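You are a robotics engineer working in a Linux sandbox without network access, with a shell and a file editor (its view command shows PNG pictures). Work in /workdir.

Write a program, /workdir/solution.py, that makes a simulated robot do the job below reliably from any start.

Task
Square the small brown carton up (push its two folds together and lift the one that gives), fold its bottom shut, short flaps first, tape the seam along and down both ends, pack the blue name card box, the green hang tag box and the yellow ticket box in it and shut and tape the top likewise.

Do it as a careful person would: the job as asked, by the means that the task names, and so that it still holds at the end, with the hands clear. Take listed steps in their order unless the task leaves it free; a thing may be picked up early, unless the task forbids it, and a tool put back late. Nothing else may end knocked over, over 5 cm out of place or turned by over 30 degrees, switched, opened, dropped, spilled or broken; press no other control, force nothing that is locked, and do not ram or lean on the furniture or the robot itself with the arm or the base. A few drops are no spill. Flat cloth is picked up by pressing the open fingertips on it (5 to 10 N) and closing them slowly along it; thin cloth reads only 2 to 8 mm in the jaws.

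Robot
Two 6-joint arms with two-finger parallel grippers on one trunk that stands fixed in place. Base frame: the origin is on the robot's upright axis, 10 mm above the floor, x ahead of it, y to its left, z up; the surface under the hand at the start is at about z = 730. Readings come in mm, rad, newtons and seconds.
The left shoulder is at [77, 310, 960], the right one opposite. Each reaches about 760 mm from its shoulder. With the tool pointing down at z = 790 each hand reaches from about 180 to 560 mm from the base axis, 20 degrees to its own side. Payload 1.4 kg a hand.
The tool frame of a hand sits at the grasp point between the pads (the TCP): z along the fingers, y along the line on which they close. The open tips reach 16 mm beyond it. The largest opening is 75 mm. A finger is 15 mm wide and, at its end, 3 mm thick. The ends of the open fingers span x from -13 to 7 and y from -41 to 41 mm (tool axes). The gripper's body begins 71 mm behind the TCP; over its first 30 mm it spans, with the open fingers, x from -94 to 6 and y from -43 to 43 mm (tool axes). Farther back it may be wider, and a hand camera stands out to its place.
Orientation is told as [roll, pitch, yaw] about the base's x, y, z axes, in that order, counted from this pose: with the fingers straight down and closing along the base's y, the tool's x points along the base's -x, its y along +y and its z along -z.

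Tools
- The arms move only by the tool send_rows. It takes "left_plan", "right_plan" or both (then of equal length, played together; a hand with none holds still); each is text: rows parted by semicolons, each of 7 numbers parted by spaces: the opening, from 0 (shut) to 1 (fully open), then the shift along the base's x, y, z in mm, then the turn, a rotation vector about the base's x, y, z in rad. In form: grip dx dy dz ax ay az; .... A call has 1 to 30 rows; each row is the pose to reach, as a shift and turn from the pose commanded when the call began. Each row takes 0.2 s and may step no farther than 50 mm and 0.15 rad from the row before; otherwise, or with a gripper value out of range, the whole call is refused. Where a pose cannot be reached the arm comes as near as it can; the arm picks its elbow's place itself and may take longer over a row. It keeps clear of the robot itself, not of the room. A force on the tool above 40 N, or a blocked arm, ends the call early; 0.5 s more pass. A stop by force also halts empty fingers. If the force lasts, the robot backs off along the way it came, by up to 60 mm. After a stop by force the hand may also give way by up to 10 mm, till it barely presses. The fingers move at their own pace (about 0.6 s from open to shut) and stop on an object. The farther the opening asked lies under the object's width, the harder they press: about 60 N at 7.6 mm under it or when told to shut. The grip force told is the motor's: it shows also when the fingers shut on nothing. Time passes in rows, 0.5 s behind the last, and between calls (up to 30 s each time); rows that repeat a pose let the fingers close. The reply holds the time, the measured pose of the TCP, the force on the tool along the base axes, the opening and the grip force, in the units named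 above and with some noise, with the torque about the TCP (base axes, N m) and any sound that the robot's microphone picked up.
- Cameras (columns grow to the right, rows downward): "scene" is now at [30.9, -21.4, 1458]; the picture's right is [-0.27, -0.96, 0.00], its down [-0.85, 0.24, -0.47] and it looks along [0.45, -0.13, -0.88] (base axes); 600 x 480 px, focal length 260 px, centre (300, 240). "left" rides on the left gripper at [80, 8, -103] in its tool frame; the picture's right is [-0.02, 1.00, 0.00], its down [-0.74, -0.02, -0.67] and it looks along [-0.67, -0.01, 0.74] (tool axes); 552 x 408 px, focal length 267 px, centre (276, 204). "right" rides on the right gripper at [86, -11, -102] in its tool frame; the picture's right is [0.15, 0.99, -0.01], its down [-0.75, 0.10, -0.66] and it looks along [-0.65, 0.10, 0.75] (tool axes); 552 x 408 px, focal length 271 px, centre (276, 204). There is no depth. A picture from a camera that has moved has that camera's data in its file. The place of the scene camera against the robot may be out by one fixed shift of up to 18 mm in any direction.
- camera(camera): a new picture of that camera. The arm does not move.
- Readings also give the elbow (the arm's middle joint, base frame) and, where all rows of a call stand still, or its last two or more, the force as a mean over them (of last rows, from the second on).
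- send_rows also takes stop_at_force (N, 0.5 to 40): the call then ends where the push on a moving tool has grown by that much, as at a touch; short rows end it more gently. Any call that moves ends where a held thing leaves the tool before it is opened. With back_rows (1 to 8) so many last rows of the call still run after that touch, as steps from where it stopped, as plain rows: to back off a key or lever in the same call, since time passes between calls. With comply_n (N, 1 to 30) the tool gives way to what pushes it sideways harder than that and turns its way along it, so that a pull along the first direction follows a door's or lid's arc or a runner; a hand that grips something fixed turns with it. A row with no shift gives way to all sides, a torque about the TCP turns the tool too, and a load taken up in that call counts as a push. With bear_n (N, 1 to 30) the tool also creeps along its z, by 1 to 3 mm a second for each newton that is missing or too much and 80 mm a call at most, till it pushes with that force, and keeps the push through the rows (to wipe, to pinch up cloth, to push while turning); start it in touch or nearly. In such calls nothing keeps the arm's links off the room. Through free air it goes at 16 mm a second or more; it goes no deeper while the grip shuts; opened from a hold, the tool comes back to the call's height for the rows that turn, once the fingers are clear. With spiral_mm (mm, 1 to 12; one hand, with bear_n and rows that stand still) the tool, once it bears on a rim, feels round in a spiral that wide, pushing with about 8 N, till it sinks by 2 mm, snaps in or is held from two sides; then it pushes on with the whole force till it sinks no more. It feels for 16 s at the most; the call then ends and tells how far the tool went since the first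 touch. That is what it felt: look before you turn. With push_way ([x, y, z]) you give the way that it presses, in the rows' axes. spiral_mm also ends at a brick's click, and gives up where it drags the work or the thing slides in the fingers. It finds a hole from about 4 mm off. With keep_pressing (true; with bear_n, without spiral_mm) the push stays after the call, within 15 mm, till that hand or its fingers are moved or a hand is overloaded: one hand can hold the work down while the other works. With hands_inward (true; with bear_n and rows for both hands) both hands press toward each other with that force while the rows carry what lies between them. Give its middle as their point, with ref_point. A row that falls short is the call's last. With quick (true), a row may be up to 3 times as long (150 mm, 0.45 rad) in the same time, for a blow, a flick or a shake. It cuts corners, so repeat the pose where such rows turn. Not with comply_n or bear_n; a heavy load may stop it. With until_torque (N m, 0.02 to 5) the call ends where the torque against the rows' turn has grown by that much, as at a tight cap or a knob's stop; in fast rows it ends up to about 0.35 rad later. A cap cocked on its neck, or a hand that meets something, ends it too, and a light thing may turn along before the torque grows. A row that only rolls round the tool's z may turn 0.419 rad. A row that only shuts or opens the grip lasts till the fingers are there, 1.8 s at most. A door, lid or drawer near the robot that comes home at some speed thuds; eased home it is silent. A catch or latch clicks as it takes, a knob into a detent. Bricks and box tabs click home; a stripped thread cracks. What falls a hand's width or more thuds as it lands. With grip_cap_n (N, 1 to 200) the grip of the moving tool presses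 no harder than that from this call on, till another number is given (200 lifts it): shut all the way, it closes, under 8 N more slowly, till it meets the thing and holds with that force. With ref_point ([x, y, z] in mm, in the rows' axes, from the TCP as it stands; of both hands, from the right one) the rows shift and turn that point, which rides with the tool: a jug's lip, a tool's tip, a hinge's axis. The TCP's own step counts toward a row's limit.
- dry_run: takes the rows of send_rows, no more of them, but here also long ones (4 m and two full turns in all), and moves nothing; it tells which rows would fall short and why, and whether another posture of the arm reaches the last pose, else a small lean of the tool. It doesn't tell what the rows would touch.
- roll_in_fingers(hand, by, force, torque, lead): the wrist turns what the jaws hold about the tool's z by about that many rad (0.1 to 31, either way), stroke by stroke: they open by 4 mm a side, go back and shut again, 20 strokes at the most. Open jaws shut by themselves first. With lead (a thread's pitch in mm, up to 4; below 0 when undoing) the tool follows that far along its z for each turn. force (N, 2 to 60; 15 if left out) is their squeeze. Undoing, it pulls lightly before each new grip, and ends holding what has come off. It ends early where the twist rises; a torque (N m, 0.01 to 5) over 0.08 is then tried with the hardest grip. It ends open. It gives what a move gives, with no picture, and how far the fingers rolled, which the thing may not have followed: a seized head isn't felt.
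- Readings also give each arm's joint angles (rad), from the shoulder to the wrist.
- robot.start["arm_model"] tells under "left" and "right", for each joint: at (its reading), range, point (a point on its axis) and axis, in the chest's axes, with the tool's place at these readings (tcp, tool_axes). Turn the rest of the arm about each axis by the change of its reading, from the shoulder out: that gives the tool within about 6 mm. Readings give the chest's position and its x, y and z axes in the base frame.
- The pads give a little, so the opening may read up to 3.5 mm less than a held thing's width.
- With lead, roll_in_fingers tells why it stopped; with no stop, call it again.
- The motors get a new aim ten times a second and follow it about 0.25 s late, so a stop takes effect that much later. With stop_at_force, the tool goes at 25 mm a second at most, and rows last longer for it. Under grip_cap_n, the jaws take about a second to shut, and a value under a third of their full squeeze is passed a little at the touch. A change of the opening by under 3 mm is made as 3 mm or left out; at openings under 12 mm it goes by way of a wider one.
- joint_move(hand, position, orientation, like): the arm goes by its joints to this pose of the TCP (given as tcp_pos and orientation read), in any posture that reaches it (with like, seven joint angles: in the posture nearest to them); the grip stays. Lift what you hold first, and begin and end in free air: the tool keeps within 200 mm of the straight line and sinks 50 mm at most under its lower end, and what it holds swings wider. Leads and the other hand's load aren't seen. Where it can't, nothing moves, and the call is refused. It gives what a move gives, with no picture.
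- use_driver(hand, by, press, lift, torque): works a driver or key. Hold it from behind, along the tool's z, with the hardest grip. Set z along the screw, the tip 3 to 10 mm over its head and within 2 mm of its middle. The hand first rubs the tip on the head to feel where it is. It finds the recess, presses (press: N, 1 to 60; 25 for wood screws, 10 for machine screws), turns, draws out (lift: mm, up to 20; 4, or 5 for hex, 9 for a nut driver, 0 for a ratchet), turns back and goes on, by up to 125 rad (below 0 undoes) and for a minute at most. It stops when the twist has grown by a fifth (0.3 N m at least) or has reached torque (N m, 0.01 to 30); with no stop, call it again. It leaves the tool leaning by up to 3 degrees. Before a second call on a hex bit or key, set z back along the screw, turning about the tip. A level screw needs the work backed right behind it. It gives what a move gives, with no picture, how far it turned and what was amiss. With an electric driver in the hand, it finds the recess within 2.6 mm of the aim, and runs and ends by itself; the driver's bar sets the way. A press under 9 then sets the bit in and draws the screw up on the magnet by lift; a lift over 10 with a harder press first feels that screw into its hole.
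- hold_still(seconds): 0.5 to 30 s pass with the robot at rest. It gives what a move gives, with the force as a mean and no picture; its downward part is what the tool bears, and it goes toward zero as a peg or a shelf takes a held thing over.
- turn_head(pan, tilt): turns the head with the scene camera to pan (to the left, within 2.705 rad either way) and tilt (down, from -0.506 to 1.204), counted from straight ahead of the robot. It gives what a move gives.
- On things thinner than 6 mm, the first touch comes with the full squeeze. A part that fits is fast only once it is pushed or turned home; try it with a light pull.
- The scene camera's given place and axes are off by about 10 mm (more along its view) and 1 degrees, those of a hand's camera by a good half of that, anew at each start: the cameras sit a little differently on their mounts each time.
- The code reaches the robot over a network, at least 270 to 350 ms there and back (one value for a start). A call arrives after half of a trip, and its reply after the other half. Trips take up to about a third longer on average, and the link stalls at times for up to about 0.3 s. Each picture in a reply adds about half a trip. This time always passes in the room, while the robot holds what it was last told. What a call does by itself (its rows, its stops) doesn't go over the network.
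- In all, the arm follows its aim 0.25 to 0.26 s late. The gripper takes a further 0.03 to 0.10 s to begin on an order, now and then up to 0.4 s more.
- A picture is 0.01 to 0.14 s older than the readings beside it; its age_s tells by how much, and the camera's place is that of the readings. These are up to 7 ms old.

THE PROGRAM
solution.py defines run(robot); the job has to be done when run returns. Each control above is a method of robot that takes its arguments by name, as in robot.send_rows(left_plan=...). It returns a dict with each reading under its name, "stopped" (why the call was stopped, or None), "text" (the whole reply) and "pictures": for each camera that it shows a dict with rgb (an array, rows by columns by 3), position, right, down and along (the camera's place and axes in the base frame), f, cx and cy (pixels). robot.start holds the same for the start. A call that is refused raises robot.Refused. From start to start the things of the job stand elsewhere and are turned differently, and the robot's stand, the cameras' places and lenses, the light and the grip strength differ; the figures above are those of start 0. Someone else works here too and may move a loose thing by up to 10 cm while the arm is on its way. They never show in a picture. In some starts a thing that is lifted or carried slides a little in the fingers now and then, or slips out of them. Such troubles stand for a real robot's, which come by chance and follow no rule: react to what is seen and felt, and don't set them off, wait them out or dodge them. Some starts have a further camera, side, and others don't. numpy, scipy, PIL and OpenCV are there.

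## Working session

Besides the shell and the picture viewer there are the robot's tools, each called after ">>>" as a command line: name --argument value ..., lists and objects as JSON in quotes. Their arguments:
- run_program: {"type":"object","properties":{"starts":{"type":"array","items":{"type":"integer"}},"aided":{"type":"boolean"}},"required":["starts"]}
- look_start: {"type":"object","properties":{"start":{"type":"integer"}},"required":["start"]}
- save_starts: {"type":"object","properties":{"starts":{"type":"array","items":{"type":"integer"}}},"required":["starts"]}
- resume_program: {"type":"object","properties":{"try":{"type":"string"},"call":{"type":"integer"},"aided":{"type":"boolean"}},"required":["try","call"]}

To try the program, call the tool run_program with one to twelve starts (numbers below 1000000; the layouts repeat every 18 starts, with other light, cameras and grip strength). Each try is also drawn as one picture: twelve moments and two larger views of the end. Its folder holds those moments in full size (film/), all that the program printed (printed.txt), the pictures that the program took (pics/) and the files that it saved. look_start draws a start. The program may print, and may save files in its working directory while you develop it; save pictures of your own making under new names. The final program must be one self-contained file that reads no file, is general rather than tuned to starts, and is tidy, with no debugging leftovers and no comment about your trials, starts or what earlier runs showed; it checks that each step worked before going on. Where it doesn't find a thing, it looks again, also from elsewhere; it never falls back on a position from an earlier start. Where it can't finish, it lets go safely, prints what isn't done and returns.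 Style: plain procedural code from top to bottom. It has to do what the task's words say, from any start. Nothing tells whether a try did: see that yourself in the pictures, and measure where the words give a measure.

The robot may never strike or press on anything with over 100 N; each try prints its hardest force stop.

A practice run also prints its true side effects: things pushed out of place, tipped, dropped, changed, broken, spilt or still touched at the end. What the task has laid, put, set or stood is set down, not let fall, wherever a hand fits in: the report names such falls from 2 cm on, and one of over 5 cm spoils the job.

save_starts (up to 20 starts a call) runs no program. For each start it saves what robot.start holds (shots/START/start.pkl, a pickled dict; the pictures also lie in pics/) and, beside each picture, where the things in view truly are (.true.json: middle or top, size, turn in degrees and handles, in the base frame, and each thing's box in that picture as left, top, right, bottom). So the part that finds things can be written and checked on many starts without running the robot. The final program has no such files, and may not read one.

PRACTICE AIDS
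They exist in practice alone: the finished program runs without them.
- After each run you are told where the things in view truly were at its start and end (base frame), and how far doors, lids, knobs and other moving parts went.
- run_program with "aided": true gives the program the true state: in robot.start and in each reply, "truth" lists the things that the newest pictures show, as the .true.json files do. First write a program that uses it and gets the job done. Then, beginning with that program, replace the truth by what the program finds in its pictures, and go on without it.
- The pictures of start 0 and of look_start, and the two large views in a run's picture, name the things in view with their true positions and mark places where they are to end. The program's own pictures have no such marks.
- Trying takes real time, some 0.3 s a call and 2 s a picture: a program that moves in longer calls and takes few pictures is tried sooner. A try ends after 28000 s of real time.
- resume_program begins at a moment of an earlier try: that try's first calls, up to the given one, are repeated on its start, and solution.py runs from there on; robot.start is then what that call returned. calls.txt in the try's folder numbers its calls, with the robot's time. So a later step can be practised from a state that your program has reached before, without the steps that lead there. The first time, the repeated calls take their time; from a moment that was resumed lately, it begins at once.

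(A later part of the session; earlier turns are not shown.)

>>> run_program --starts '[144,145,146,147,148,149,150,151,152,153,154,155]' --aided true

```text
start 144: the program ran to its end; ended at 1731 s after 701 calls; force stops 0; side effects: none; picture: runs/112_start144/film.png
truly, at the start (base frame, mm): small brown carton middle [400.0, -184.0, 732.0], turned -114.0 degrees; blue name card box middle [371.0, 41.0, 749.0], turned -133.0 degrees; small brown carton inside top [364.0, -168.0, 804.0], turned -114.0 degrees; green hang tag box middle [456.0, 264.0, 749.0], turned -3.0 degrees; yellow ticket box middle [503.0, 59.0, 749.0], turned 29.0 degrees; small brown carton front bottom flap middle [326.0, -151.0, 732.0], turned to 0.0 degrees (shut 90.0, open 0.0); small brown carton left bottom flap middle [345.0, -116.0, 738.0], turned to 0.0 degrees (shut 90.0, open 0.0); small brown carton left wall middle [416.0, -147.0, 738.0], turned to 2.0 degrees (shut 90.0, open 0.0); small brown carton back bottom flap middle [270.0, -280.0, 741.0], turned to 0.0 degrees (shut 90.0, open 0.0); small brown carton back wall middle [345.0, -312.0, 741.0], turned to 178.0 degrees (shut 90.0, open 0.0); small brown carton front top flap middle [475.0, -216.0, 732.0], turned to 0.0 degrees (shut 90.0, open 0.0); small brown carton left top flap middle [487.0, -178.0, 738.0], turned to 0.0 degrees (shut 90.0, open 0.0); small brown carton back top flap middle [419.0, -345.0, 741.0], turned to 0.0 degrees (shut 90.0, open 0.0); leaflet middle [718.0, -192.0, 863.0], turned -102.0 degrees
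truly, at the end (base frame, mm): small brown carton middle [448.0, 124.0, 777.0], turned -10.0 degrees; red tape gun middle [547.0, -560.0, 759.0], turned -6.0 degrees
truly, parts that move: small brown carton front bottom flap turns from 90 (shut) to 0 (open) degrees: 0 at the start, -3.3 to 90.4 on the way, 90 at the end; small brown carton left bottom flap turns from 90 (shut) to 0 (open) degrees: 0 at the start, 0 to 157.9 on the way, 89.7 at the end; small brown carton left wall turns from 90 (shut) to 0 (open) degrees: 2 at the start, 2 to 135 on the way, 88.8 at the end; small brown carton back bottom flap turns from 90 (shut) to 0 (open) degrees: 0 at the start, -11.5 to 90.4 on the way, 90 at the end; small brown carton back wall turns from 90 (shut) to 0 (open) degrees: 178 at the start, 45 to 178 on the way, 91.2 at the end; small brown carton front top flap turns from 90 (shut) to 0 (open) degrees: 0 at the start, -2.2 to 90.4 on the way, 90.4 at the end; small brown carton left top flap turns from 90 (shut) to 0 (open) degrees: 0 at the start, -1.6 to 154.9 on the way, 90.2 at the end; small brown carton back top flap turns from 90 (shut) to 0 (open) degrees: 0 at the start, -2.1 to 90.4 on the way, 90.3 at the end

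start 145: the program ran to its end; ended at 1792 s after 680 calls; force stops 0; side effects: none; picture: runs/112_start145/film.png
truly, at the start (base frame, mm): small brown carton middle [417.0, -110.0, 733.0], turned -74.0 degrees; blue name card box middle [674.0, 186.0, 747.0], turned -142.0 degrees; small brown carton inside top [379.0, -122.0, 805.0], turned -74.0 degrees; green hang tag box middle [417.0, 88.0, 747.0], turned -115.0 degrees; yellow ticket box middle [682.0, 11.0, 747.0], turned 146.0 degrees; small brown carton front bottom flap middle [339.0, -134.0, 733.0], turned to 0.0 degrees (shut 90.0, open 0.0); small brown carton back bottom flap middle [378.0, -268.0, 742.0], turned to 0.0 degrees (shut 90.0, open 0.0); small brown carton left bottom flap middle [331.0, -94.0, 740.0], turned to 0.0 degrees (shut 90.0, open 0.0); small brown carton back wall middle [456.0, -245.0, 742.0], turned to 178.0 degrees (shut 90.0, open 0.0); small brown carton left wall middle [405.0, -72.0, 740.0], turned to 2.0 degrees (shut 90.0, open 0.0); small brown carton front top flap middle [495.0, -87.0, 733.0], turned to 0.0 degrees (shut 90.0, open 0.0); small brown carton back top flap middle [534.0, -222.0, 742.0], turned to 0.0 degrees (shut 90.0, open 0.0); small brown carton left top flap middle [480.0, -50.0, 740.0], turned to 0.0 degrees (shut 90.0, open 0.0)
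truly, at the end (base frame, mm): small brown carton middle [453.0, 109.0, 779.0], turned -6.0 degrees
truly, parts that move: small brown carton front bottom flap turns from 90 (shut) to 0 (open) degrees: 0 at the start, -4.1 to 90.4 on the way, 90 at the end; small brown carton back bottom flap turns from 90 (shut) to 0 (open) degrees: 0 at the start, -3.7 to 90.4 on the way, 90.2 at the end; small brown carton left bottom flap turns from 90 (shut) to 0 (open) degrees: 0 at the start, 0 to 158.3 on the way, 89.7 at the end; small brown carton back wall turns from 90 (shut) to 0 (open) degrees: 178 at the start, 45 to 178 on the way, 92.8 at the end; small brown carton left wall turns from 90 (shut) to 0 (open) degrees: 2 at the start, 2 to 135 on the way, 87.2 at the end; small brown carton front top flap turns from 90 (shut) to 0 (open) degrees: 0 at the start, -0.4 to 90.4 on the way, 90.4 at the end; small brown carton back top flap turns from 90 (shut) to 0 (open) degrees: 0 at the start, -1.7 to 90.3 on the way, 90.3 at the end; small brown carton left top flap turns from 90 (shut) to 0 (open) degrees: 0 at the start, -2 to 155.3 on the way, 90.1 at the end

start 146: the program ran to its end; ended at 1713 s after 682 calls; force stops 0; side effects: none; picture: runs/112_start146/film.png
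truly, at the start (base frame, mm): small brown carton middle [357.0, -120.0, 735.0], turned -75.0 degrees; blue name card box middle [359.0, 54.0, 750.0], turned -6.0 degrees; small brown carton inside top [319.0, -131.0, 807.0], turned -75.0 degrees; green hang tag box middle [301.0, 190.0, 750.0], turned 82.0 degrees; yellow ticket box middle [467.0, 122.0, 750.0], turned 165.0 degrees; small brown carton left bottom flap middle [272.0, -102.0, 742.0], turned to 0.0 degrees (shut 90.0, open 0.0); small brown carton front bottom flap middle [279.0, -142.0, 735.0], turned to 0.0 degrees (shut 90.0, open 0.0); small brown carton left wall middle [347.0, -82.0, 742.0], turned to 2.0 degrees (shut 90.0, open 0.0); small brown carton left top flap middle [421.0, -61.0, 742.0], turned to 0.0 degrees (shut 90.0, open 0.0); small brown carton front top flap middle [436.0, -99.0, 735.0], turned to 0.0 degrees (shut 90.0, open 0.0); small brown carton back bottom flap middle [316.0, -277.0, 744.0], turned to 0.0 degrees (shut 90.0, open 0.0); small brown carton back wall middle [394.0, -255.0, 744.0], turned to 178.0 degrees (shut 90.0, open 0.0); small brown carton back top flap middle [473.0, -234.0, 744.0], turned to 0.0 degrees (shut 90.0, open 0.0)
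truly, at the end (base frame, mm): small brown carton middle [432.0, 175.0, 781.0], turned -8.0 degrees; red tape gun middle [484.0, -519.0, 763.0], turned -40.0 degrees; small brown carton left top flap middle [349.0, 115.0, 823.0], turned to 90.3 degrees (shut 90.0, open 0.0); small brown carton front top flap middle [427.0, 140.0, 827.0], turned to 90.1 degrees (shut 90.0, open 0.0); small brown carton left wall middle [313.0, 119.0, 781.0], turned to 88.0 degrees (shut 90.0, open 0.0)
truly, parts that move: small brown carton left bottom flap turns from 90 (shut) to 0 (open) degrees: 0 at the start, 0 to 160.5 on the way, 89.7 at the end; small brown carton front bottom flap turns from 90 (shut) to 0 (open) degrees: 0 at the start, -4 to 90.4 on the way, 90 at the end; small brown carton left wall turns from 90 (shut) to 0 (open) degrees: 2 at the start, 2 to 135 on the way, 88 at the end; small brown carton left top flap turns from 90 (shut) to 0 (open) degrees: 0 at the start, -2 to 155.4 on the way, 90.3 at the end; small brown carton front top flap turns from 90 (shut) to 0 (open) degrees: 0 at the start, -2.7 to 90.3 on the way, 90.1 at the end; small brown carton back bottom flap turns from 90 (shut) to 0 (open) degrees: 0 at the start, -3.5 to 90.4 on the way, 90 at the end; small brown carton back wall turns from 90 (shut) to 0 (open) degrees: 178 at the start, 45 to 178 on the way, 92 at the end; small brown carton back top flap turns from 90 (shut) to 0 (open) degrees: 0 at the start, -2.1 to 90.4 on the way, 90.4 at the end

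start 147: the program ran to its end; ended at 1803 s after 707 calls; force stops 0; side effects: none; picture: runs/112_start147/film.png
truly, at the start (base frame, mm): small brown carton middle [438.0, -60.0, 740.0], turned 18.0 degrees; blue name card box middle [524.0, 152.0, 756.0], turned 93.0 degrees; small brown carton inside top [450.0, -98.0, 812.0], turned 18.0 degrees; green hang tag box middle [353.0, 124.0, 756.0], turned 104.0 degrees; yellow ticket box middle [678.0, 163.0, 756.0], turned -123.0 degrees; small brown carton left wall middle [400.0, -73.0, 747.0], turned to 2.0 degrees (shut 90.0, open 0.0); small brown carton left bottom flap middle [424.0, -146.0, 747.0], turned to 0.0 degrees (shut 90.0, open 0.0); small brown carton front top flap middle [413.0, 17.0, 740.0], turned to 0.0 degrees (shut 90.0, open 0.0); small brown carton left top flap middle [376.0, 1.0, 747.0], turned to 0.0 degrees (shut 90.0, open 0.0); small brown carton front bottom flap middle [463.0, -138.0, 740.0], turned to 0.0 degrees (shut 90.0, open 0.0); small brown carton back top flap middle [546.0, 60.0, 749.0], turned to 0.0 degrees (shut 90.0, open 0.0); small brown carton back wall middle [571.0, -17.0, 749.0], turned to 178.0 degrees (shut 90.0, open 0.0); small brown carton back bottom flap middle [596.0, -95.0, 749.0], turned to 0.0 degrees (shut 90.0, open 0.0)
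truly, at the end (base frame, mm): small brown carton middle [451.0, 121.0, 786.0], turned -7.0 degrees; red tape gun middle [577.0, -466.0, 767.0], turned -23.0 degrees
truly, parts that move: small brown carton left wall turns from 90 (shut) to 0 (open) degrees: 2 at the start, 2 to 135 on the way, 88.4 at the end; small brown carton left bottom flap turns from 90 (shut) to 0 (open) degrees: 0 at the start, 0 to 155.5 on the way, 89.7 at the end; small brown carton front top flap turns from 90 (shut) to 0 (open) degrees: 0 at the start, -0.6 to 90.4 on the way, 90.4 at the end; small brown carton left top flap turns from 90 (shut) to 0 (open) degrees: 0 at the start, -2 to 153.9 on the way, 90.2 at the end; small brown carton front bottom flap turns from 90 (shut) to 0 (open) degrees: 0 at the start, -2.9 to 90.4 on the way, 90.2 at the end; small brown carton back top flap turns from 90 (shut) to 0 (open) degrees: 0 at the start, -2 to 90.4 on the way, 90.3 at the end; small brown carton back wall turns from 90 (shut) to 0 (open) degrees: 178 at the start, 45 to 178 on the way, 91.6 at the end; small brown carton back bottom flap turns from 90 (shut) to 0 (open) degrees: 0 at the start, -3 to 90.4 on the way, 90.2 at the end

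start 148: the program ran to its end; ended at 1731 s after 664 calls; force stops 0; side effects: none; picture: runs/112_start148/film.png
truly, at the start (base frame, mm): small brown carton middle [332.0, -135.0, 739.0], turned -93.0 degrees; blue name card box middle [216.0, 116.0, 753.0], turned -56.0 degrees; small brown carton inside top [293.0, -133.0, 810.0], turned -93.0 degrees; green hang tag box middle [467.0, 127.0, 753.0], turned -155.0 degrees; yellow ticket box middle [349.0, 198.0, 753.0], turned 151.0 degrees; small brown carton left bottom flap middle [257.0, -91.0, 745.0], turned to 0.0 degrees (shut 90.0, open 0.0); small brown carton left wall middle [334.0, -95.0, 745.0], turned to 2.0 degrees (shut 90.0, open 0.0); small brown carton front bottom flap middle [251.0, -131.0, 739.0], turned to 0.0 degrees (shut 90.0, open 0.0); small brown carton left top flap middle [412.0, -100.0, 745.0], turned to 0.0 degrees (shut 90.0, open 0.0); small brown carton back bottom flap middle [243.0, -270.0, 747.0], turned to 0.0 degrees (shut 90.0, open 0.0); small brown carton back wall middle [324.0, -275.0, 747.0], turned to 178.0 degrees (shut 90.0, open 0.0); small brown carton front top flap middle [413.0, -140.0, 739.0], turned to 0.0 degrees (shut 90.0, open 0.0); small brown carton back top flap middle [405.0, -280.0, 747.0], turned to 0.0 degrees (shut 90.0, open 0.0); leaflet middle [698.0, -227.0, 870.0], turned -92.0 degrees; red tape gun middle [333.0, -542.0, 766.0], turned 7.0 degrees
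truly, at the end (base frame, mm): small brown carton middle [441.0, 155.0, 784.0], turned -10.0 degrees; red tape gun middle [330.0, -544.0, 766.0], turned 8.0 degrees; small brown carton left top flap middle [355.0, 99.0, 826.0], turned to 90.2 degrees (shut 90.0, open 0.0); small brown carton front top flap middle [435.0, 120.0, 830.0], turned to 90.3 degrees (shut 90.0, open 0.0)
truly, parts that move: small brown carton left bottom flap turns from 90 (shut) to 0 (open) degrees: 0 at the start, 0 to 159.5 on the way, 89.7 at the end; small brown carton left wall turns from 90 (shut) to 0 (open) degrees: 2 at the start, 2 to 135 on the way, 88.6 at the end; small brown carton front bottom flap turns from 90 (shut) to 0 (open) degrees: 0 at the start, -2.9 to 90.4 on the way, 90 at the end; small brown carton left top flap turns from 90 (shut) to 0 (open) degrees: 0 at the start, -1.8 to 155.8 on the way, 90.2 at the end; small brown carton back bottom flap turns from 90 (shut) to 0 (open) degrees: 0 at the start, -3.3 to 90.4 on the way, 90 at the end; small brown carton back wall turns from 90 (shut) to 0 (open) degrees: 178 at the start, 45 to 178 on the way, 91.4 at the end; small brown carton front top flap turns from 90 (shut) to 0 (open) degrees: 0 at the start, -1.4 to 90.4 on the way, 90.3 at the end; small brown carton back top flap turns from 90 (shut) to 0 (open) degrees: 0 at the start, -2 to 90.4 on the way, 90.3 at the end

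start 149: the program ran to its end; ended at 1741 s after 670 calls; force stops 0; side effects: none; picture: runs/112_start149/film.png
truly, at the start (base frame, mm): small brown carton middle [422.0, -135.0, 738.0], turned -49.0 degrees; blue name card box middle [534.0, 209.0, 753.0], turned 8.0 degrees; small brown carton inside top [392.0, -161.0, 810.0], turned -49.0 degrees; green hang tag box middle [350.0, 74.0, 753.0], turned -4.0 degrees; yellow ticket box middle [378.0, 202.0, 753.0], turned 178.0 degrees; small brown carton left bottom flap middle [337.0, -155.0, 744.0], turned to 0.0 degrees (shut 90.0, open 0.0); small brown carton left wall middle [396.0, -105.0, 744.0], turned to 2.0 degrees (shut 90.0, open 0.0); small brown carton front bottom flap middle [360.0, -188.0, 738.0], turned to 0.0 degrees (shut 90.0, open 0.0); small brown carton left top flap middle [454.0, -54.0, 744.0], turned to 0.0 degrees (shut 90.0, open 0.0); small brown carton front top flap middle [483.0, -82.0, 738.0], turned to 0.0 degrees (shut 90.0, open 0.0); small brown carton back bottom flap middle [451.0, -294.0, 747.0], turned to 0.0 degrees (shut 90.0, open 0.0); small brown carton back wall middle [513.0, -241.0, 747.0], turned to 178.0 degrees (shut 90.0, open 0.0); small brown carton back top flap middle [575.0, -188.0, 747.0], turned to 0.0 degrees (shut 90.0, open 0.0)
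truly, at the end (base frame, mm): small brown carton middle [442.0, 108.0, 784.0], turned -6.0 degrees; red tape gun middle [464.0, -504.0, 765.0], turned -40.0 degrees
truly, parts that move: small brown carton left bottom flap turns from 90 (shut) to 0 (open) degrees: 0 at the start, 0 to 160.4 on the way, 89.7 at the end; small brown carton left wall turns from 90 (shut) to 0 (open) degrees: 2 at the start, 2 to 135 on the way, 87.2 at the end; small brown carton front bottom flap turns from 90 (shut) to 0 (open) degrees: 0 at the start, -2.1 to 90.3 on the way, 90 at the end; small brown carton left top flap turns from 90 (shut) to 0 (open) degrees: 0 at the start, -1.8 to 154.9 on the way, 90.1 at the end; small brown carton front top flap turns from 90 (shut) to 0 (open) degrees: 0 at the start, -2.6 to 90.4 on the way, 90.4 at the end; small brown carton back bottom flap turns from 90 (shut) to 0 (open) degrees: 0 at the start, -2.2 to 90.4 on the way, 90 at the end; small brown carton back wall turns from 90 (shut) to 0 (open) degrees: 178 at the start, 45 to 178 on the way, 92.8 at the end; small brown carton back top flap turns from 90 (shut) to 0 (open) degrees: 0 at the start, -1.8 to 90.3 on the way, 90.2 at the end

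start 150: the program ran to its end; ended at 1713 s after 691 calls; force stops 0; side effects: none; picture: runs/112_start150/film.png
truly, at the start (base frame, mm): small brown carton middle [353.0, -149.0, 744.0], turned -83.0 degrees; blue name card box middle [452.0, 46.0, 760.0], turned -81.0 degrees; small brown carton inside top [314.0, -153.0, 816.0], turned -83.0 degrees; green hang tag box middle [290.0, 114.0, 760.0], turned 148.0 degrees; yellow ticket box middle [610.0, 116.0, 760.0], turned 1.0 degrees; small brown carton left bottom flap middle [271.0, -118.0, 750.0], turned to 0.0 degrees (shut 90.0, open 0.0); small brown carton front bottom flap middle [272.0, -159.0, 744.0], turned to 0.0 degrees (shut 90.0, open 0.0); small brown carton left wall middle [348.0, -109.0, 750.0], turned to 2.0 degrees (shut 90.0, open 0.0); small brown carton left top flap middle [425.0, -99.0, 750.0], turned to 0.0 degrees (shut 90.0, open 0.0); small brown carton back bottom flap middle [290.0, -298.0, 753.0], turned to 0.0 degrees (shut 90.0, open 0.0); small brown carton front top flap middle [434.0, -138.0, 744.0], turned to 0.0 degrees (shut 90.0, open 0.0); small brown carton back wall middle [371.0, -287.0, 753.0], turned to 178.0 degrees (shut 90.0, open 0.0); small brown carton back top flap middle [451.0, -277.0, 753.0], turned to 0.0 degrees (shut 90.0, open 0.0); leaflet middle [712.0, -190.0, 875.0], turned -84.0 degrees
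truly, at the end (base frame, mm): small brown carton middle [451.0, 176.0, 790.0], turned -9.0 degrees; red tape gun middle [346.0, -601.0, 771.0], turned 69.0 degrees; small brown carton left top flap middle [367.0, 117.0, 831.0], turned to 90.0 degrees (shut 90.0, open 0.0); small brown carton front top flap middle [446.0, 141.0, 835.0], turned to 90.4 degrees (shut 90.0, open 0.0); small brown carton left wall middle [331.0, 122.0, 790.0], turned to 88.9 degrees (shut 90.0, open 0.0)
truly, parts that move: small brown carton left bottom flap turns from 90 (shut) to 0 (open) degrees: 0 at the start, 0 to 158.4 on the way, 89.7 at the end; small brown carton front bottom flap turns from 90 (shut) to 0 (open) degrees: 0 at the start, -1.9 to 90.3 on the way, 90 at the end; small brown carton left wall turns from 90 (shut) to 0 (open) degrees: 2 at the start, 2 to 135 on the way, 88.9 at the end; small brown carton left top flap turns from 90 (shut) to 0 (open) degrees: 0 at the start, -1.8 to 155.6 on the way, 90 at the end; small brown carton back bottom flap turns from 90 (shut) to 0 (open) degrees: 0 at the start, -1.6 to 90.4 on the way, 90.2 at the end; small brown carton front top flap turns from 90 (shut) to 0 (open) degrees: 0 at the start, -2 to 90.4 on the way, 90.4 at the end; small brown carton back wall turns from 90 (shut) to 0 (open) degrees: 178 at the start, 45 to 178 on the way, 91.1 at the end; small brown carton back top flap turns from 90 (shut) to 0 (open) degrees: 0 at the start, -1.2 to 90.3 on the way, 90.3 at the end

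start 151: the program ran to its end; ended at 2056 s after 911 calls; force stops 0; side effects: none; picture: runs/112_start151/film.png
truly, at the start (base frame, mm): blue name card box middle [475.0, 6.0, 766.0], turned 175.0 degrees; small brown carton inside top [493.0, -198.0, 823.0], turned -102.0 degrees; green hang tag box middle [491.0, 162.0, 766.0], turned -11.0 degrees; yellow ticket box middle [642.0, 138.0, 766.0], turned -136.0 degrees; small brown carton front bottom flap middle [452.0, -189.0, 751.0], turned to 0.0 degrees (shut 90.0, open 0.0); small brown carton back bottom flap middle [424.0, -327.0, 760.0], turned to 0.0 degrees (shut 90.0, open 0.0); small brown carton left bottom flap middle [464.0, -151.0, 758.0], turned to 0.0 degrees (shut 90.0, open 0.0); small brown carton right bottom flap middle [420.0, -367.0, 754.0], turned to -0.0 degrees (shut 90.0, open 0.0); small brown carton back wall middle [504.0, -343.0, 760.0], turned to 178.0 degrees (shut 90.0, open 0.0); small brown carton left wall middle [540.0, -166.0, 758.0], turned to 2.0 degrees (shut 90.0, open 0.0); small brown carton front top flap middle [612.0, -222.0, 751.0], turned to 0.0 degrees (shut 90.0, open 0.0); small brown carton back top flap middle [584.0, -359.0, 760.0], turned to 0.0 degrees (shut 90.0, open 0.0); small brown carton left top flap middle [616.0, -182.0, 758.0], turned to 0.0 degrees (shut 90.0, open 0.0)
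truly, at the end (base frame, mm): blue name card box middle [464.0, 258.0, 766.0], turned 173.0 degrees; small brown carton inside top [446.0, 29.0, 906.0], turned 1.0 degrees; green hang tag box middle [392.0, 365.0, 766.0], turned 10.0 degrees; yellow ticket box middle [571.0, 355.0, 766.0], turned -174.0 degrees; small brown carton left wall middle [337.0, 28.0, 866.0], turned to 87.4 degrees (shut 90.0, open 0.0); small brown carton left bottom flap middle [373.0, 27.0, 908.0], turned to 90.2 degrees (shut 90.0, open 0.0); small brown carton left top flap middle [337.0, 28.0, 789.0], turned to 0.0 degrees (shut 90.0, open 0.0); small brown carton back bottom flap middle [452.0, 66.0, 912.0], turned to 90.3 degrees (shut 90.0, open 0.0); small brown carton front bottom flap middle [447.0, -7.0, 912.0], turned to 90.3 degrees (shut 90.0, open 0.0); small brown carton back wall middle [451.0, 101.0, 866.0], turned to 92.6 degrees (shut 90.0, open 0.0); small brown carton back top flap middle [451.0, 101.0, 785.0], turned to -0.2 degrees (shut 90.0, open 0.0); small brown carton front top flap middle [447.0, -41.0, 785.0], turned to 1.5 degrees (shut 90.0, open 0.0)
truly, parts that move: small brown carton front bottom flap turns from 90 (shut) to 0 (open) degrees: 0 at the start, -1.4 to 90.4 on the way, 90.3 at the end; small brown carton back bottom flap turns from 90 (shut) to 0 (open) degrees: 0 at the start, -1.8 to 90.4 on the way, 90.3 at the end; small brown carton left bottom flap turns from 90 (shut) to 0 (open) degrees: 0 at the start, 0 to 160 on the way, 90.2 at the end; small brown carton right bottom flap turns from 90 (shut) to 0 (open) degrees: -0 at the start, -0 to 152.3 on the way, 90.1 at the end; small brown carton back wall turns from 90 (shut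) to 0 (open) degrees: 178 at the start, 45 to 178 on the way, 92.6 at the end; small brown carton left wall turns from 90 (shut) to 0 (open) degrees: 2 at the start, 2 to 135 on the way, 87.4 at the end; small brown carton front top flap turns from 90 (shut) to 0 (open) degrees: 0 at the start, 0 to 2.2 on the way, 1.5 at the end; small brown carton back top flap turns from 90 (shut) to 0 (open) degrees: 0 at the start, -0.2 to 2.6 on the way, -0.2 at the end

start 152: the program ran to its end; ended at 1716 s after 668 calls; force stops 0; side effects: none; picture: runs/112_start152/film.png
truly, at the start (base frame, mm): small brown carton middle [371.0, -106.0, 740.0], turned -82.0 degrees; blue name card box middle [249.0, 232.0, 756.0], turned -115.0 degrees; small brown carton inside top [332.0, -112.0, 811.0], turned -82.0 degrees; green hang tag box middle [436.0, 98.0, 756.0], turned 95.0 degrees; yellow ticket box middle [438.0, 277.0, 756.0], turned 11.0 degrees; small brown carton left bottom flap middle [288.0, -77.0, 746.0], turned to 0.0 degrees (shut 90.0, open 0.0); small brown carton left wall middle [365.0, -66.0, 746.0], turned to 2.0 degrees (shut 90.0, open 0.0); small brown carton front bottom flap middle [290.0, -118.0, 740.0], turned to 0.0 degrees (shut 90.0, open 0.0); small brown carton left top flap middle [442.0, -55.0, 746.0], turned to 0.0 degrees (shut 90.0, open 0.0); small brown carton front top flap middle [451.0, -94.0, 740.0], turned to 0.0 degrees (shut 90.0, open 0.0); small brown carton back bottom flap middle [310.0, -256.0, 749.0], turned to 0.0 degrees (shut 90.0, open 0.0); small brown carton back wall middle [391.0, -244.0, 749.0], turned to 178.0 degrees (shut 90.0, open 0.0); small brown carton back top flap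 middle [471.0, -233.0, 749.0], turned to 0.0 degrees (shut 90.0, open 0.0); leaflet middle [681.0, -78.0, 871.0], turned -79.0 degrees
truly, at the end (base frame, mm): red tape gun middle [458.0, -510.0, 767.0], turned 15.0 degrees; small brown carton back wall middle [356.0, -156.0, 785.0], turned to 90.6 degrees (shut 90.0, open 0.0); small brown carton back top flap middle [373.0, -125.0, 831.0], turned to 90.3 degrees (shut 90.0, open 0.0)
truly, parts that move: small brown carton left bottom flap turns from 90 (shut) to 0 (open) degrees: 0 at the start, 0 to 158.2 on the way, 89.7 at the end; small brown carton left wall turns from 90 (shut) to 0 (open) degrees: 2 at the start, 2 to 135 on the way, 89.4 at the end; small brown carton front bottom flap turns from 90 (shut) to 0 (open) degrees: 0 at the start, -1.2 to 90.4 on the way, 90 at the end; small brown carton left top flap turns from 90 (shut) to 0 (open) degrees: 0 at the start, -2.5 to 155.6 on the way, 90.6 at the end; small brown carton front top flap turns from 90 (shut) to 0 (open) degrees: 0 at the start, -2.3 to 90.4 on the way, 90.4 at the end; small brown carton back bottom flap turns from 90 (shut) to 0 (open) degrees: 0 at the start, -1 to 90.4 on the way, 90 at the end; small brown carton back wall turns from 90 (shut) to 0 (open) degrees: 178 at the start, 45 to 178 on the way, 90.6 at the end; small brown carton back top flap turns from 90 (shut) to 0 (open) degrees: 0 at the start, -2.7 to 90.4 on the way, 90.3 at the end

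start 153: the program ran to its end; ended at 1844 s after 702 calls; force stops 0; side effects: none; picture: runs/112_start153/film.png
truly, at the start (base frame, mm): blue name card box middle [612.0, -72.0, 754.0], turned -65.0 degrees; small brown carton inside top [341.0, -234.0, 809.0], turned -93.0 degrees; green hang tag box middle [375.0, -29.0, 754.0], turned -94.0 degrees; yellow ticket box middle [490.0, -11.0, 754.0], turned -97.0 degrees; small brown carton back bottom flap middle [292.0, -371.0, 746.0], turned to 0.0 degrees (shut 90.0, open 0.0); small brown carton front bottom flap middle [300.0, -232.0, 737.0], turned to 0.0 degrees (shut 90.0, open 0.0); small brown carton back wall middle [373.0, -376.0, 746.0], turned to 178.0 degrees (shut 90.0, open 0.0); small brown carton left bottom flap middle [306.0, -192.0, 744.0], turned to 0.0 degrees (shut 90.0, open 0.0); small brown carton left wall middle [383.0, -196.0, 744.0], turned to 2.0 degrees (shut 90.0, open 0.0); small brown carton back top flap middle [454.0, -380.0, 746.0], turned to 0.0 degrees (shut 90.0, open 0.0); small brown carton front top flap middle [462.0, -240.0, 737.0], turned to 0.0 degrees (shut 90.0, open 0.0); small brown carton left top flap middle [460.0, -200.0, 744.0], turned to 0.0 degrees (shut 90.0, open 0.0)
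truly, at the end (base frame, mm): small brown carton middle [439.0, 115.0, 783.0], turned -7.0 degrees
truly, parts that move: small brown carton back bottom flap turns from 90 (shut) to 0 (open) degrees: 0 at the start, -4.6 to 90.4 on the way, 90.2 at the end; small brown carton front bottom flap turns from 90 (shut) to 0 (open) degrees: 0 at the start, -5 to 90.4 on the way, 90 at the end; small brown carton back wall turns from 90 (shut) to 0 (open) degrees: 178 at the start, 45 to 178 on the way, 92.5 at the end; small brown carton left bottom flap turns from 90 (shut) to 0 (open) degrees: 0 at the start, 0 to 160.1 on the way, 89.7 at the end; small brown carton left wall turns from 90 (shut) to 0 (open) degrees: 2 at the start, 2 to 135 on the way, 87.5 at the end; small brown carton back top flap turns from 90 (shut) to 0 (open) degrees: 0 at the start, -2 to 90.4 on the way, 90.4 at the end; small brown carton front top flap turns from 90 (shut) to 0 (open) degrees: 0 at the start, -2.5 to 90.3 on the way, 90.3 at the end; small brown carton left top flap turns from 90 (shut) to 0 (open) degrees: 0 at the start, -2 to 156.4 on the way, 90.2 at the end

start 154: the program ran to its end; ended at 1737 s after 648 calls; force stops 0; side effects: none; picture: runs/112_start154/film.png
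truly, at the start (base frame, mm): blue name card box middle [427.0, 174.0, 753.0], turned -113.0 degrees; small brown carton inside top [425.0, -19.0, 808.0], turned 164.0 degrees; green hang tag box middle [230.0, 212.0, 753.0], turned 32.0 degrees; yellow ticket box middle [344.0, 302.0, 753.0], turned -26.0 degrees; small brown carton back top flap middle [258.0, -98.0, 745.0], turned to 0.0 degrees (shut 90.0, open 0.0); small brown carton back wall middle [280.0, -19.0, 745.0], turned to 178.0 degrees (shut 90.0, open 0.0); small brown carton back bottom flap middle [302.0, 59.0, 745.0], turned to 0.0 degrees (shut 90.0, open 0.0); small brown carton front top flap middle [393.0, -135.0, 737.0], turned to 0.0 degrees (shut 90.0, open 0.0); small brown carton left top flap middle [433.0, -142.0, 743.0], turned to 0.0 degrees (shut 90.0, open 0.0); small brown carton left wall middle [453.0, -68.0, 743.0], turned to 2.0 degrees (shut 90.0, open 0.0); small brown carton front bottom flap middle [437.0, 21.0, 737.0], turned to 0.0 degrees (shut 90.0, open 0.0); small brown carton left bottom flap middle [474.0, 7.0, 743.0], turned to 0.0 degrees (shut 90.0, open 0.0)
truly, at the end (base frame, mm): small brown carton middle [382.0, -145.0, 782.0], turned 152.0 degrees; red tape gun middle [456.0, -443.0, 764.0], turned -60.0 degrees
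truly, parts that move: small brown carton back top flap turns from 90 (shut) to 0 (open) degrees: 0 at the start, -0.9 to 90.4 on the way, 90.4 at the end; small brown carton back wall turns from 90 (shut) to 0 (open) degrees: 178 at the start, 45 to 178 on the way, 91.1 at the end; small brown carton back bottom flap turns from 90 (shut) to 0 (open) degrees: 0 at the start, -2.9 to 90.4 on the way, 90 at the end; small brown carton front top flap turns from 90 (shut) to 0 (open) degrees: 0 at the start, -2.8 to 90.4 on the way, 90.3 at the end; small brown carton left top flap turns from 90 (shut) to 0 (open) degrees: 0 at the start, -2.4 to 156.1 on the way, 90.3 at the end; small brown carton left wall turns from 90 (shut) to 0 (open) degrees: 2 at the start, 2 to 135 on the way, 88.9 at the end; small brown carton front bottom flap turns from 90 (shut) to 0 (open) degrees: 0 at the start, -2.9 to 90.4 on the way, 90 at the end; small brown carton left bottom flap turns from 90 (shut) to 0 (open) degrees: 0 at the start, 0 to 158.4 on the way, 89.7 at the end

start 155: the program ran to its end; ended at 1803 s after 707 calls; force stops 0; side effects: none; picture: runs/112_start155/film.png
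truly, at the start (base frame, mm): small brown carton middle [416.0, -164.0, 744.0], turned -85.0 degrees; blue name card box middle [357.0, 25.0, 761.0], turned -24.0 degrees; small brown carton inside top [376.0, -167.0, 816.0], turned -85.0 degrees; green hang tag box middle [495.0, 44.0, 761.0], turned 36.0 degrees; yellow ticket box middle [656.0, 61.0, 761.0], turned -112.0 degrees; small brown carton left bottom flap middle [335.0, -131.0, 751.0], turned to 0.0 degrees (shut 90.0, open 0.0); small brown carton front bottom flap middle [335.0, -171.0, 744.0], turned to 0.0 degrees (shut 90.0, open 0.0); small brown carton left wall middle [412.0, -124.0, 751.0], turned to 2.0 degrees (shut 90.0, open 0.0); small brown carton back bottom flap middle [347.0, -310.0, 753.0], turned to 0.0 degrees (shut 90.0, open 0.0); small brown carton left top flap middle [489.0, -117.0, 751.0], turned to 0.0 degrees (shut 90.0, open 0.0); small brown carton back wall middle [428.0, -303.0, 753.0], turned to 178.0 degrees (shut 90.0, open 0.0); small brown carton front top flap middle [497.0, -157.0, 744.0], turned to 0.0 degrees (shut 90.0, open 0.0); small brown carton back top flap middle [509.0, -296.0, 753.0], turned to 0.0 degrees (shut 90.0, open 0.0)
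truly, at the end (base frame, mm): small brown carton middle [445.0, 113.0, 790.0], turned -4.0 degrees; red tape gun middle [457.0, -538.0, 772.0], turned -7.0 degrees
truly, parts that move: small brown carton left bottom flap turns from 90 (shut) to 0 (open) degrees: 0 at the start, 0 to 158.7 on the way, 89.8 at the end; small brown carton front bottom flap turns from 90 (shut) to 0 (open) degrees: 0 at the start, -3.8 to 90.3 on the way, 90 at the end; small brown carton left wall turns from 90 (shut) to 0 (open) degrees: 2 at the start, 2 to 135 on the way, 88.2 at the end; small brown carton back bottom flap turns from 90 (shut) to 0 (open) degrees: 0 at the start, -3.7 to 90.4 on the way, 90 at the end; small brown carton left top flap turns from 90 (shut) to 0 (open) degrees: 0 at the start, -2.3 to 155.2 on the way, 90.1 at the end; small brown carton back wall turns from 90 (shut) to 0 (open) degrees: 178 at the start, 45 to 178 on the way, 91.8 at the end; small brown carton front top flap turns from 90 (shut) to 0 (open) degrees: 0 at the start, -0.5 to 90.4 on the way, 90.4 at the end; small brown carton back top flap turns from 90 (shut) to 0 (open) degrees: 0 at the start, -1.8 to 90.4 on the way, 90.3 at the end
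```

```bash
cd /workdir; for d in runs/112_start*; do echo "== $d $(grep STEP $d/out.txt|tail -1)"; grep -E "TROUBLE|FAILED|DONE|held thing left|HAUL|LAY_GUN|force" $d/out.txt|cut -c1-190|head -8; echo raise $(grep -c RAISE_FOLD $d/out.txt) $(grep TAPED $d/out.txt); done
```

```text
== runs/112_start144 STEP 16 putting the tape gun back call 681 t 1673.4 cpu 97
DONE call 701 t 1730.9
raise 1 TAPED 1.00 TAPED 1.00
== runs/112_start145 STEP 16 putting the tape gun back call 663 t 1738.7 cpu 107
DONE call 680 t 1792.3
raise 1 TAPED 1.00 TAPED 1.00
== runs/112_start146 STEP 16 putting the tape gun back call 663 t 1640.4 cpu 117
DONE call 682 t 1712.9
raise 2 TAPED 1.00 TAPED 1.00
== runs/112_start147 STEP 16 putting the tape gun back call 687 t 1728.0 cpu 119
DONE call 707 t 1803.2
raise 1 TAPED 1.00 TAPED 1.00
== runs/112_start148 STEP 16 putting the tape gun back call 641 t 1617.9 cpu 120
NOTE 626 carry_gun<shut_and_tape ['stopped in row 8 (right hand): the held thing left the tool; '] [22 43 84 64 -8 -63]
DONE call 664 t 1730.4
raise 1 TAPED 1.00 TAPED 1.00
== runs/112_start149 STEP 16 putting the tape gun back call 654 t 1670.0 cpu 114
DONE call 670 t 1740.9
raise 1 TAPED 1.00 TAPED 1.00
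== runs/112_start150 STEP 16 putting the tape gun back call 688 t 1694.6 cpu 95
DONE call 691 t 1712.6
raise 2 TAPED 1.00 TAPED 1.00
== runs/112_start151 STEP 7 taping the bottom call 271 t 744.2 cpu 54
TROUBLE 492 Failed('the tape does not stick on the near end') tape_near_end:2392<tape_seam:2409<shut_and_tape:2429<carry_out:2577 <[6 -0 0] 0.2 0.50 [0 6 2]> f72,12 72,8 85,8
TROUBLE 706 Failed('the tape does not stick on the near end') tape_near_end:2392<tape_seam:2409<shut_and_tape:2429<carry_out:2577 <[7 0 0] -3.1 0.45 [-0 5 2]> f59,12 59,9 72,8
TROUBLE 870 Failed('the tape does not stick on the far end') tape_far_end:2371<tape_seam:2399<shut_and_tape:2429<carry_out:2577 
NOTE 874 travel<set_down ['heard: thud', 'stopped in row 6 (right hand): the held thing left the tool; '] [-32 49 44 55 27 79]
TROUBLE 907 Failed('the tape gun is not found') search:1276<look_round:1283<look_over:1290<take_gun:2162<shut_and_tape:2427<carry_out:2577 
FAILED 908 Failed('taping the bottom') steps:2672<main:2772<run:2682
raise 4
== runs/112_start152 STEP 16 putting the tape gun back call 649 t 1659.8 cpu 100
DONE call 668 t 1715.6
raise 2 TAPED 1.00 TAPED 1.00
== runs/112_start153 STEP 16 putting the tape gun back call 681 t 1779.9 cpu 114
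DONE call 702 t 1843.6
raise 1 TAPED 1.00 TAPED 1.00
== runs/112_start154 STEP 16 putting the tape gun back call 630 t 1671.7 cpu 108
DONE call 648 t 1737.3
raise 1 TAPED 1.00 TAPED 1.00
== runs/112_start155 STEP 16 putting the tape gun back call 689 t 1746.7 cpu 114
DONE call 707 t 1803.0
raise 1 TAPED 1.00 TAPED 1.00
```

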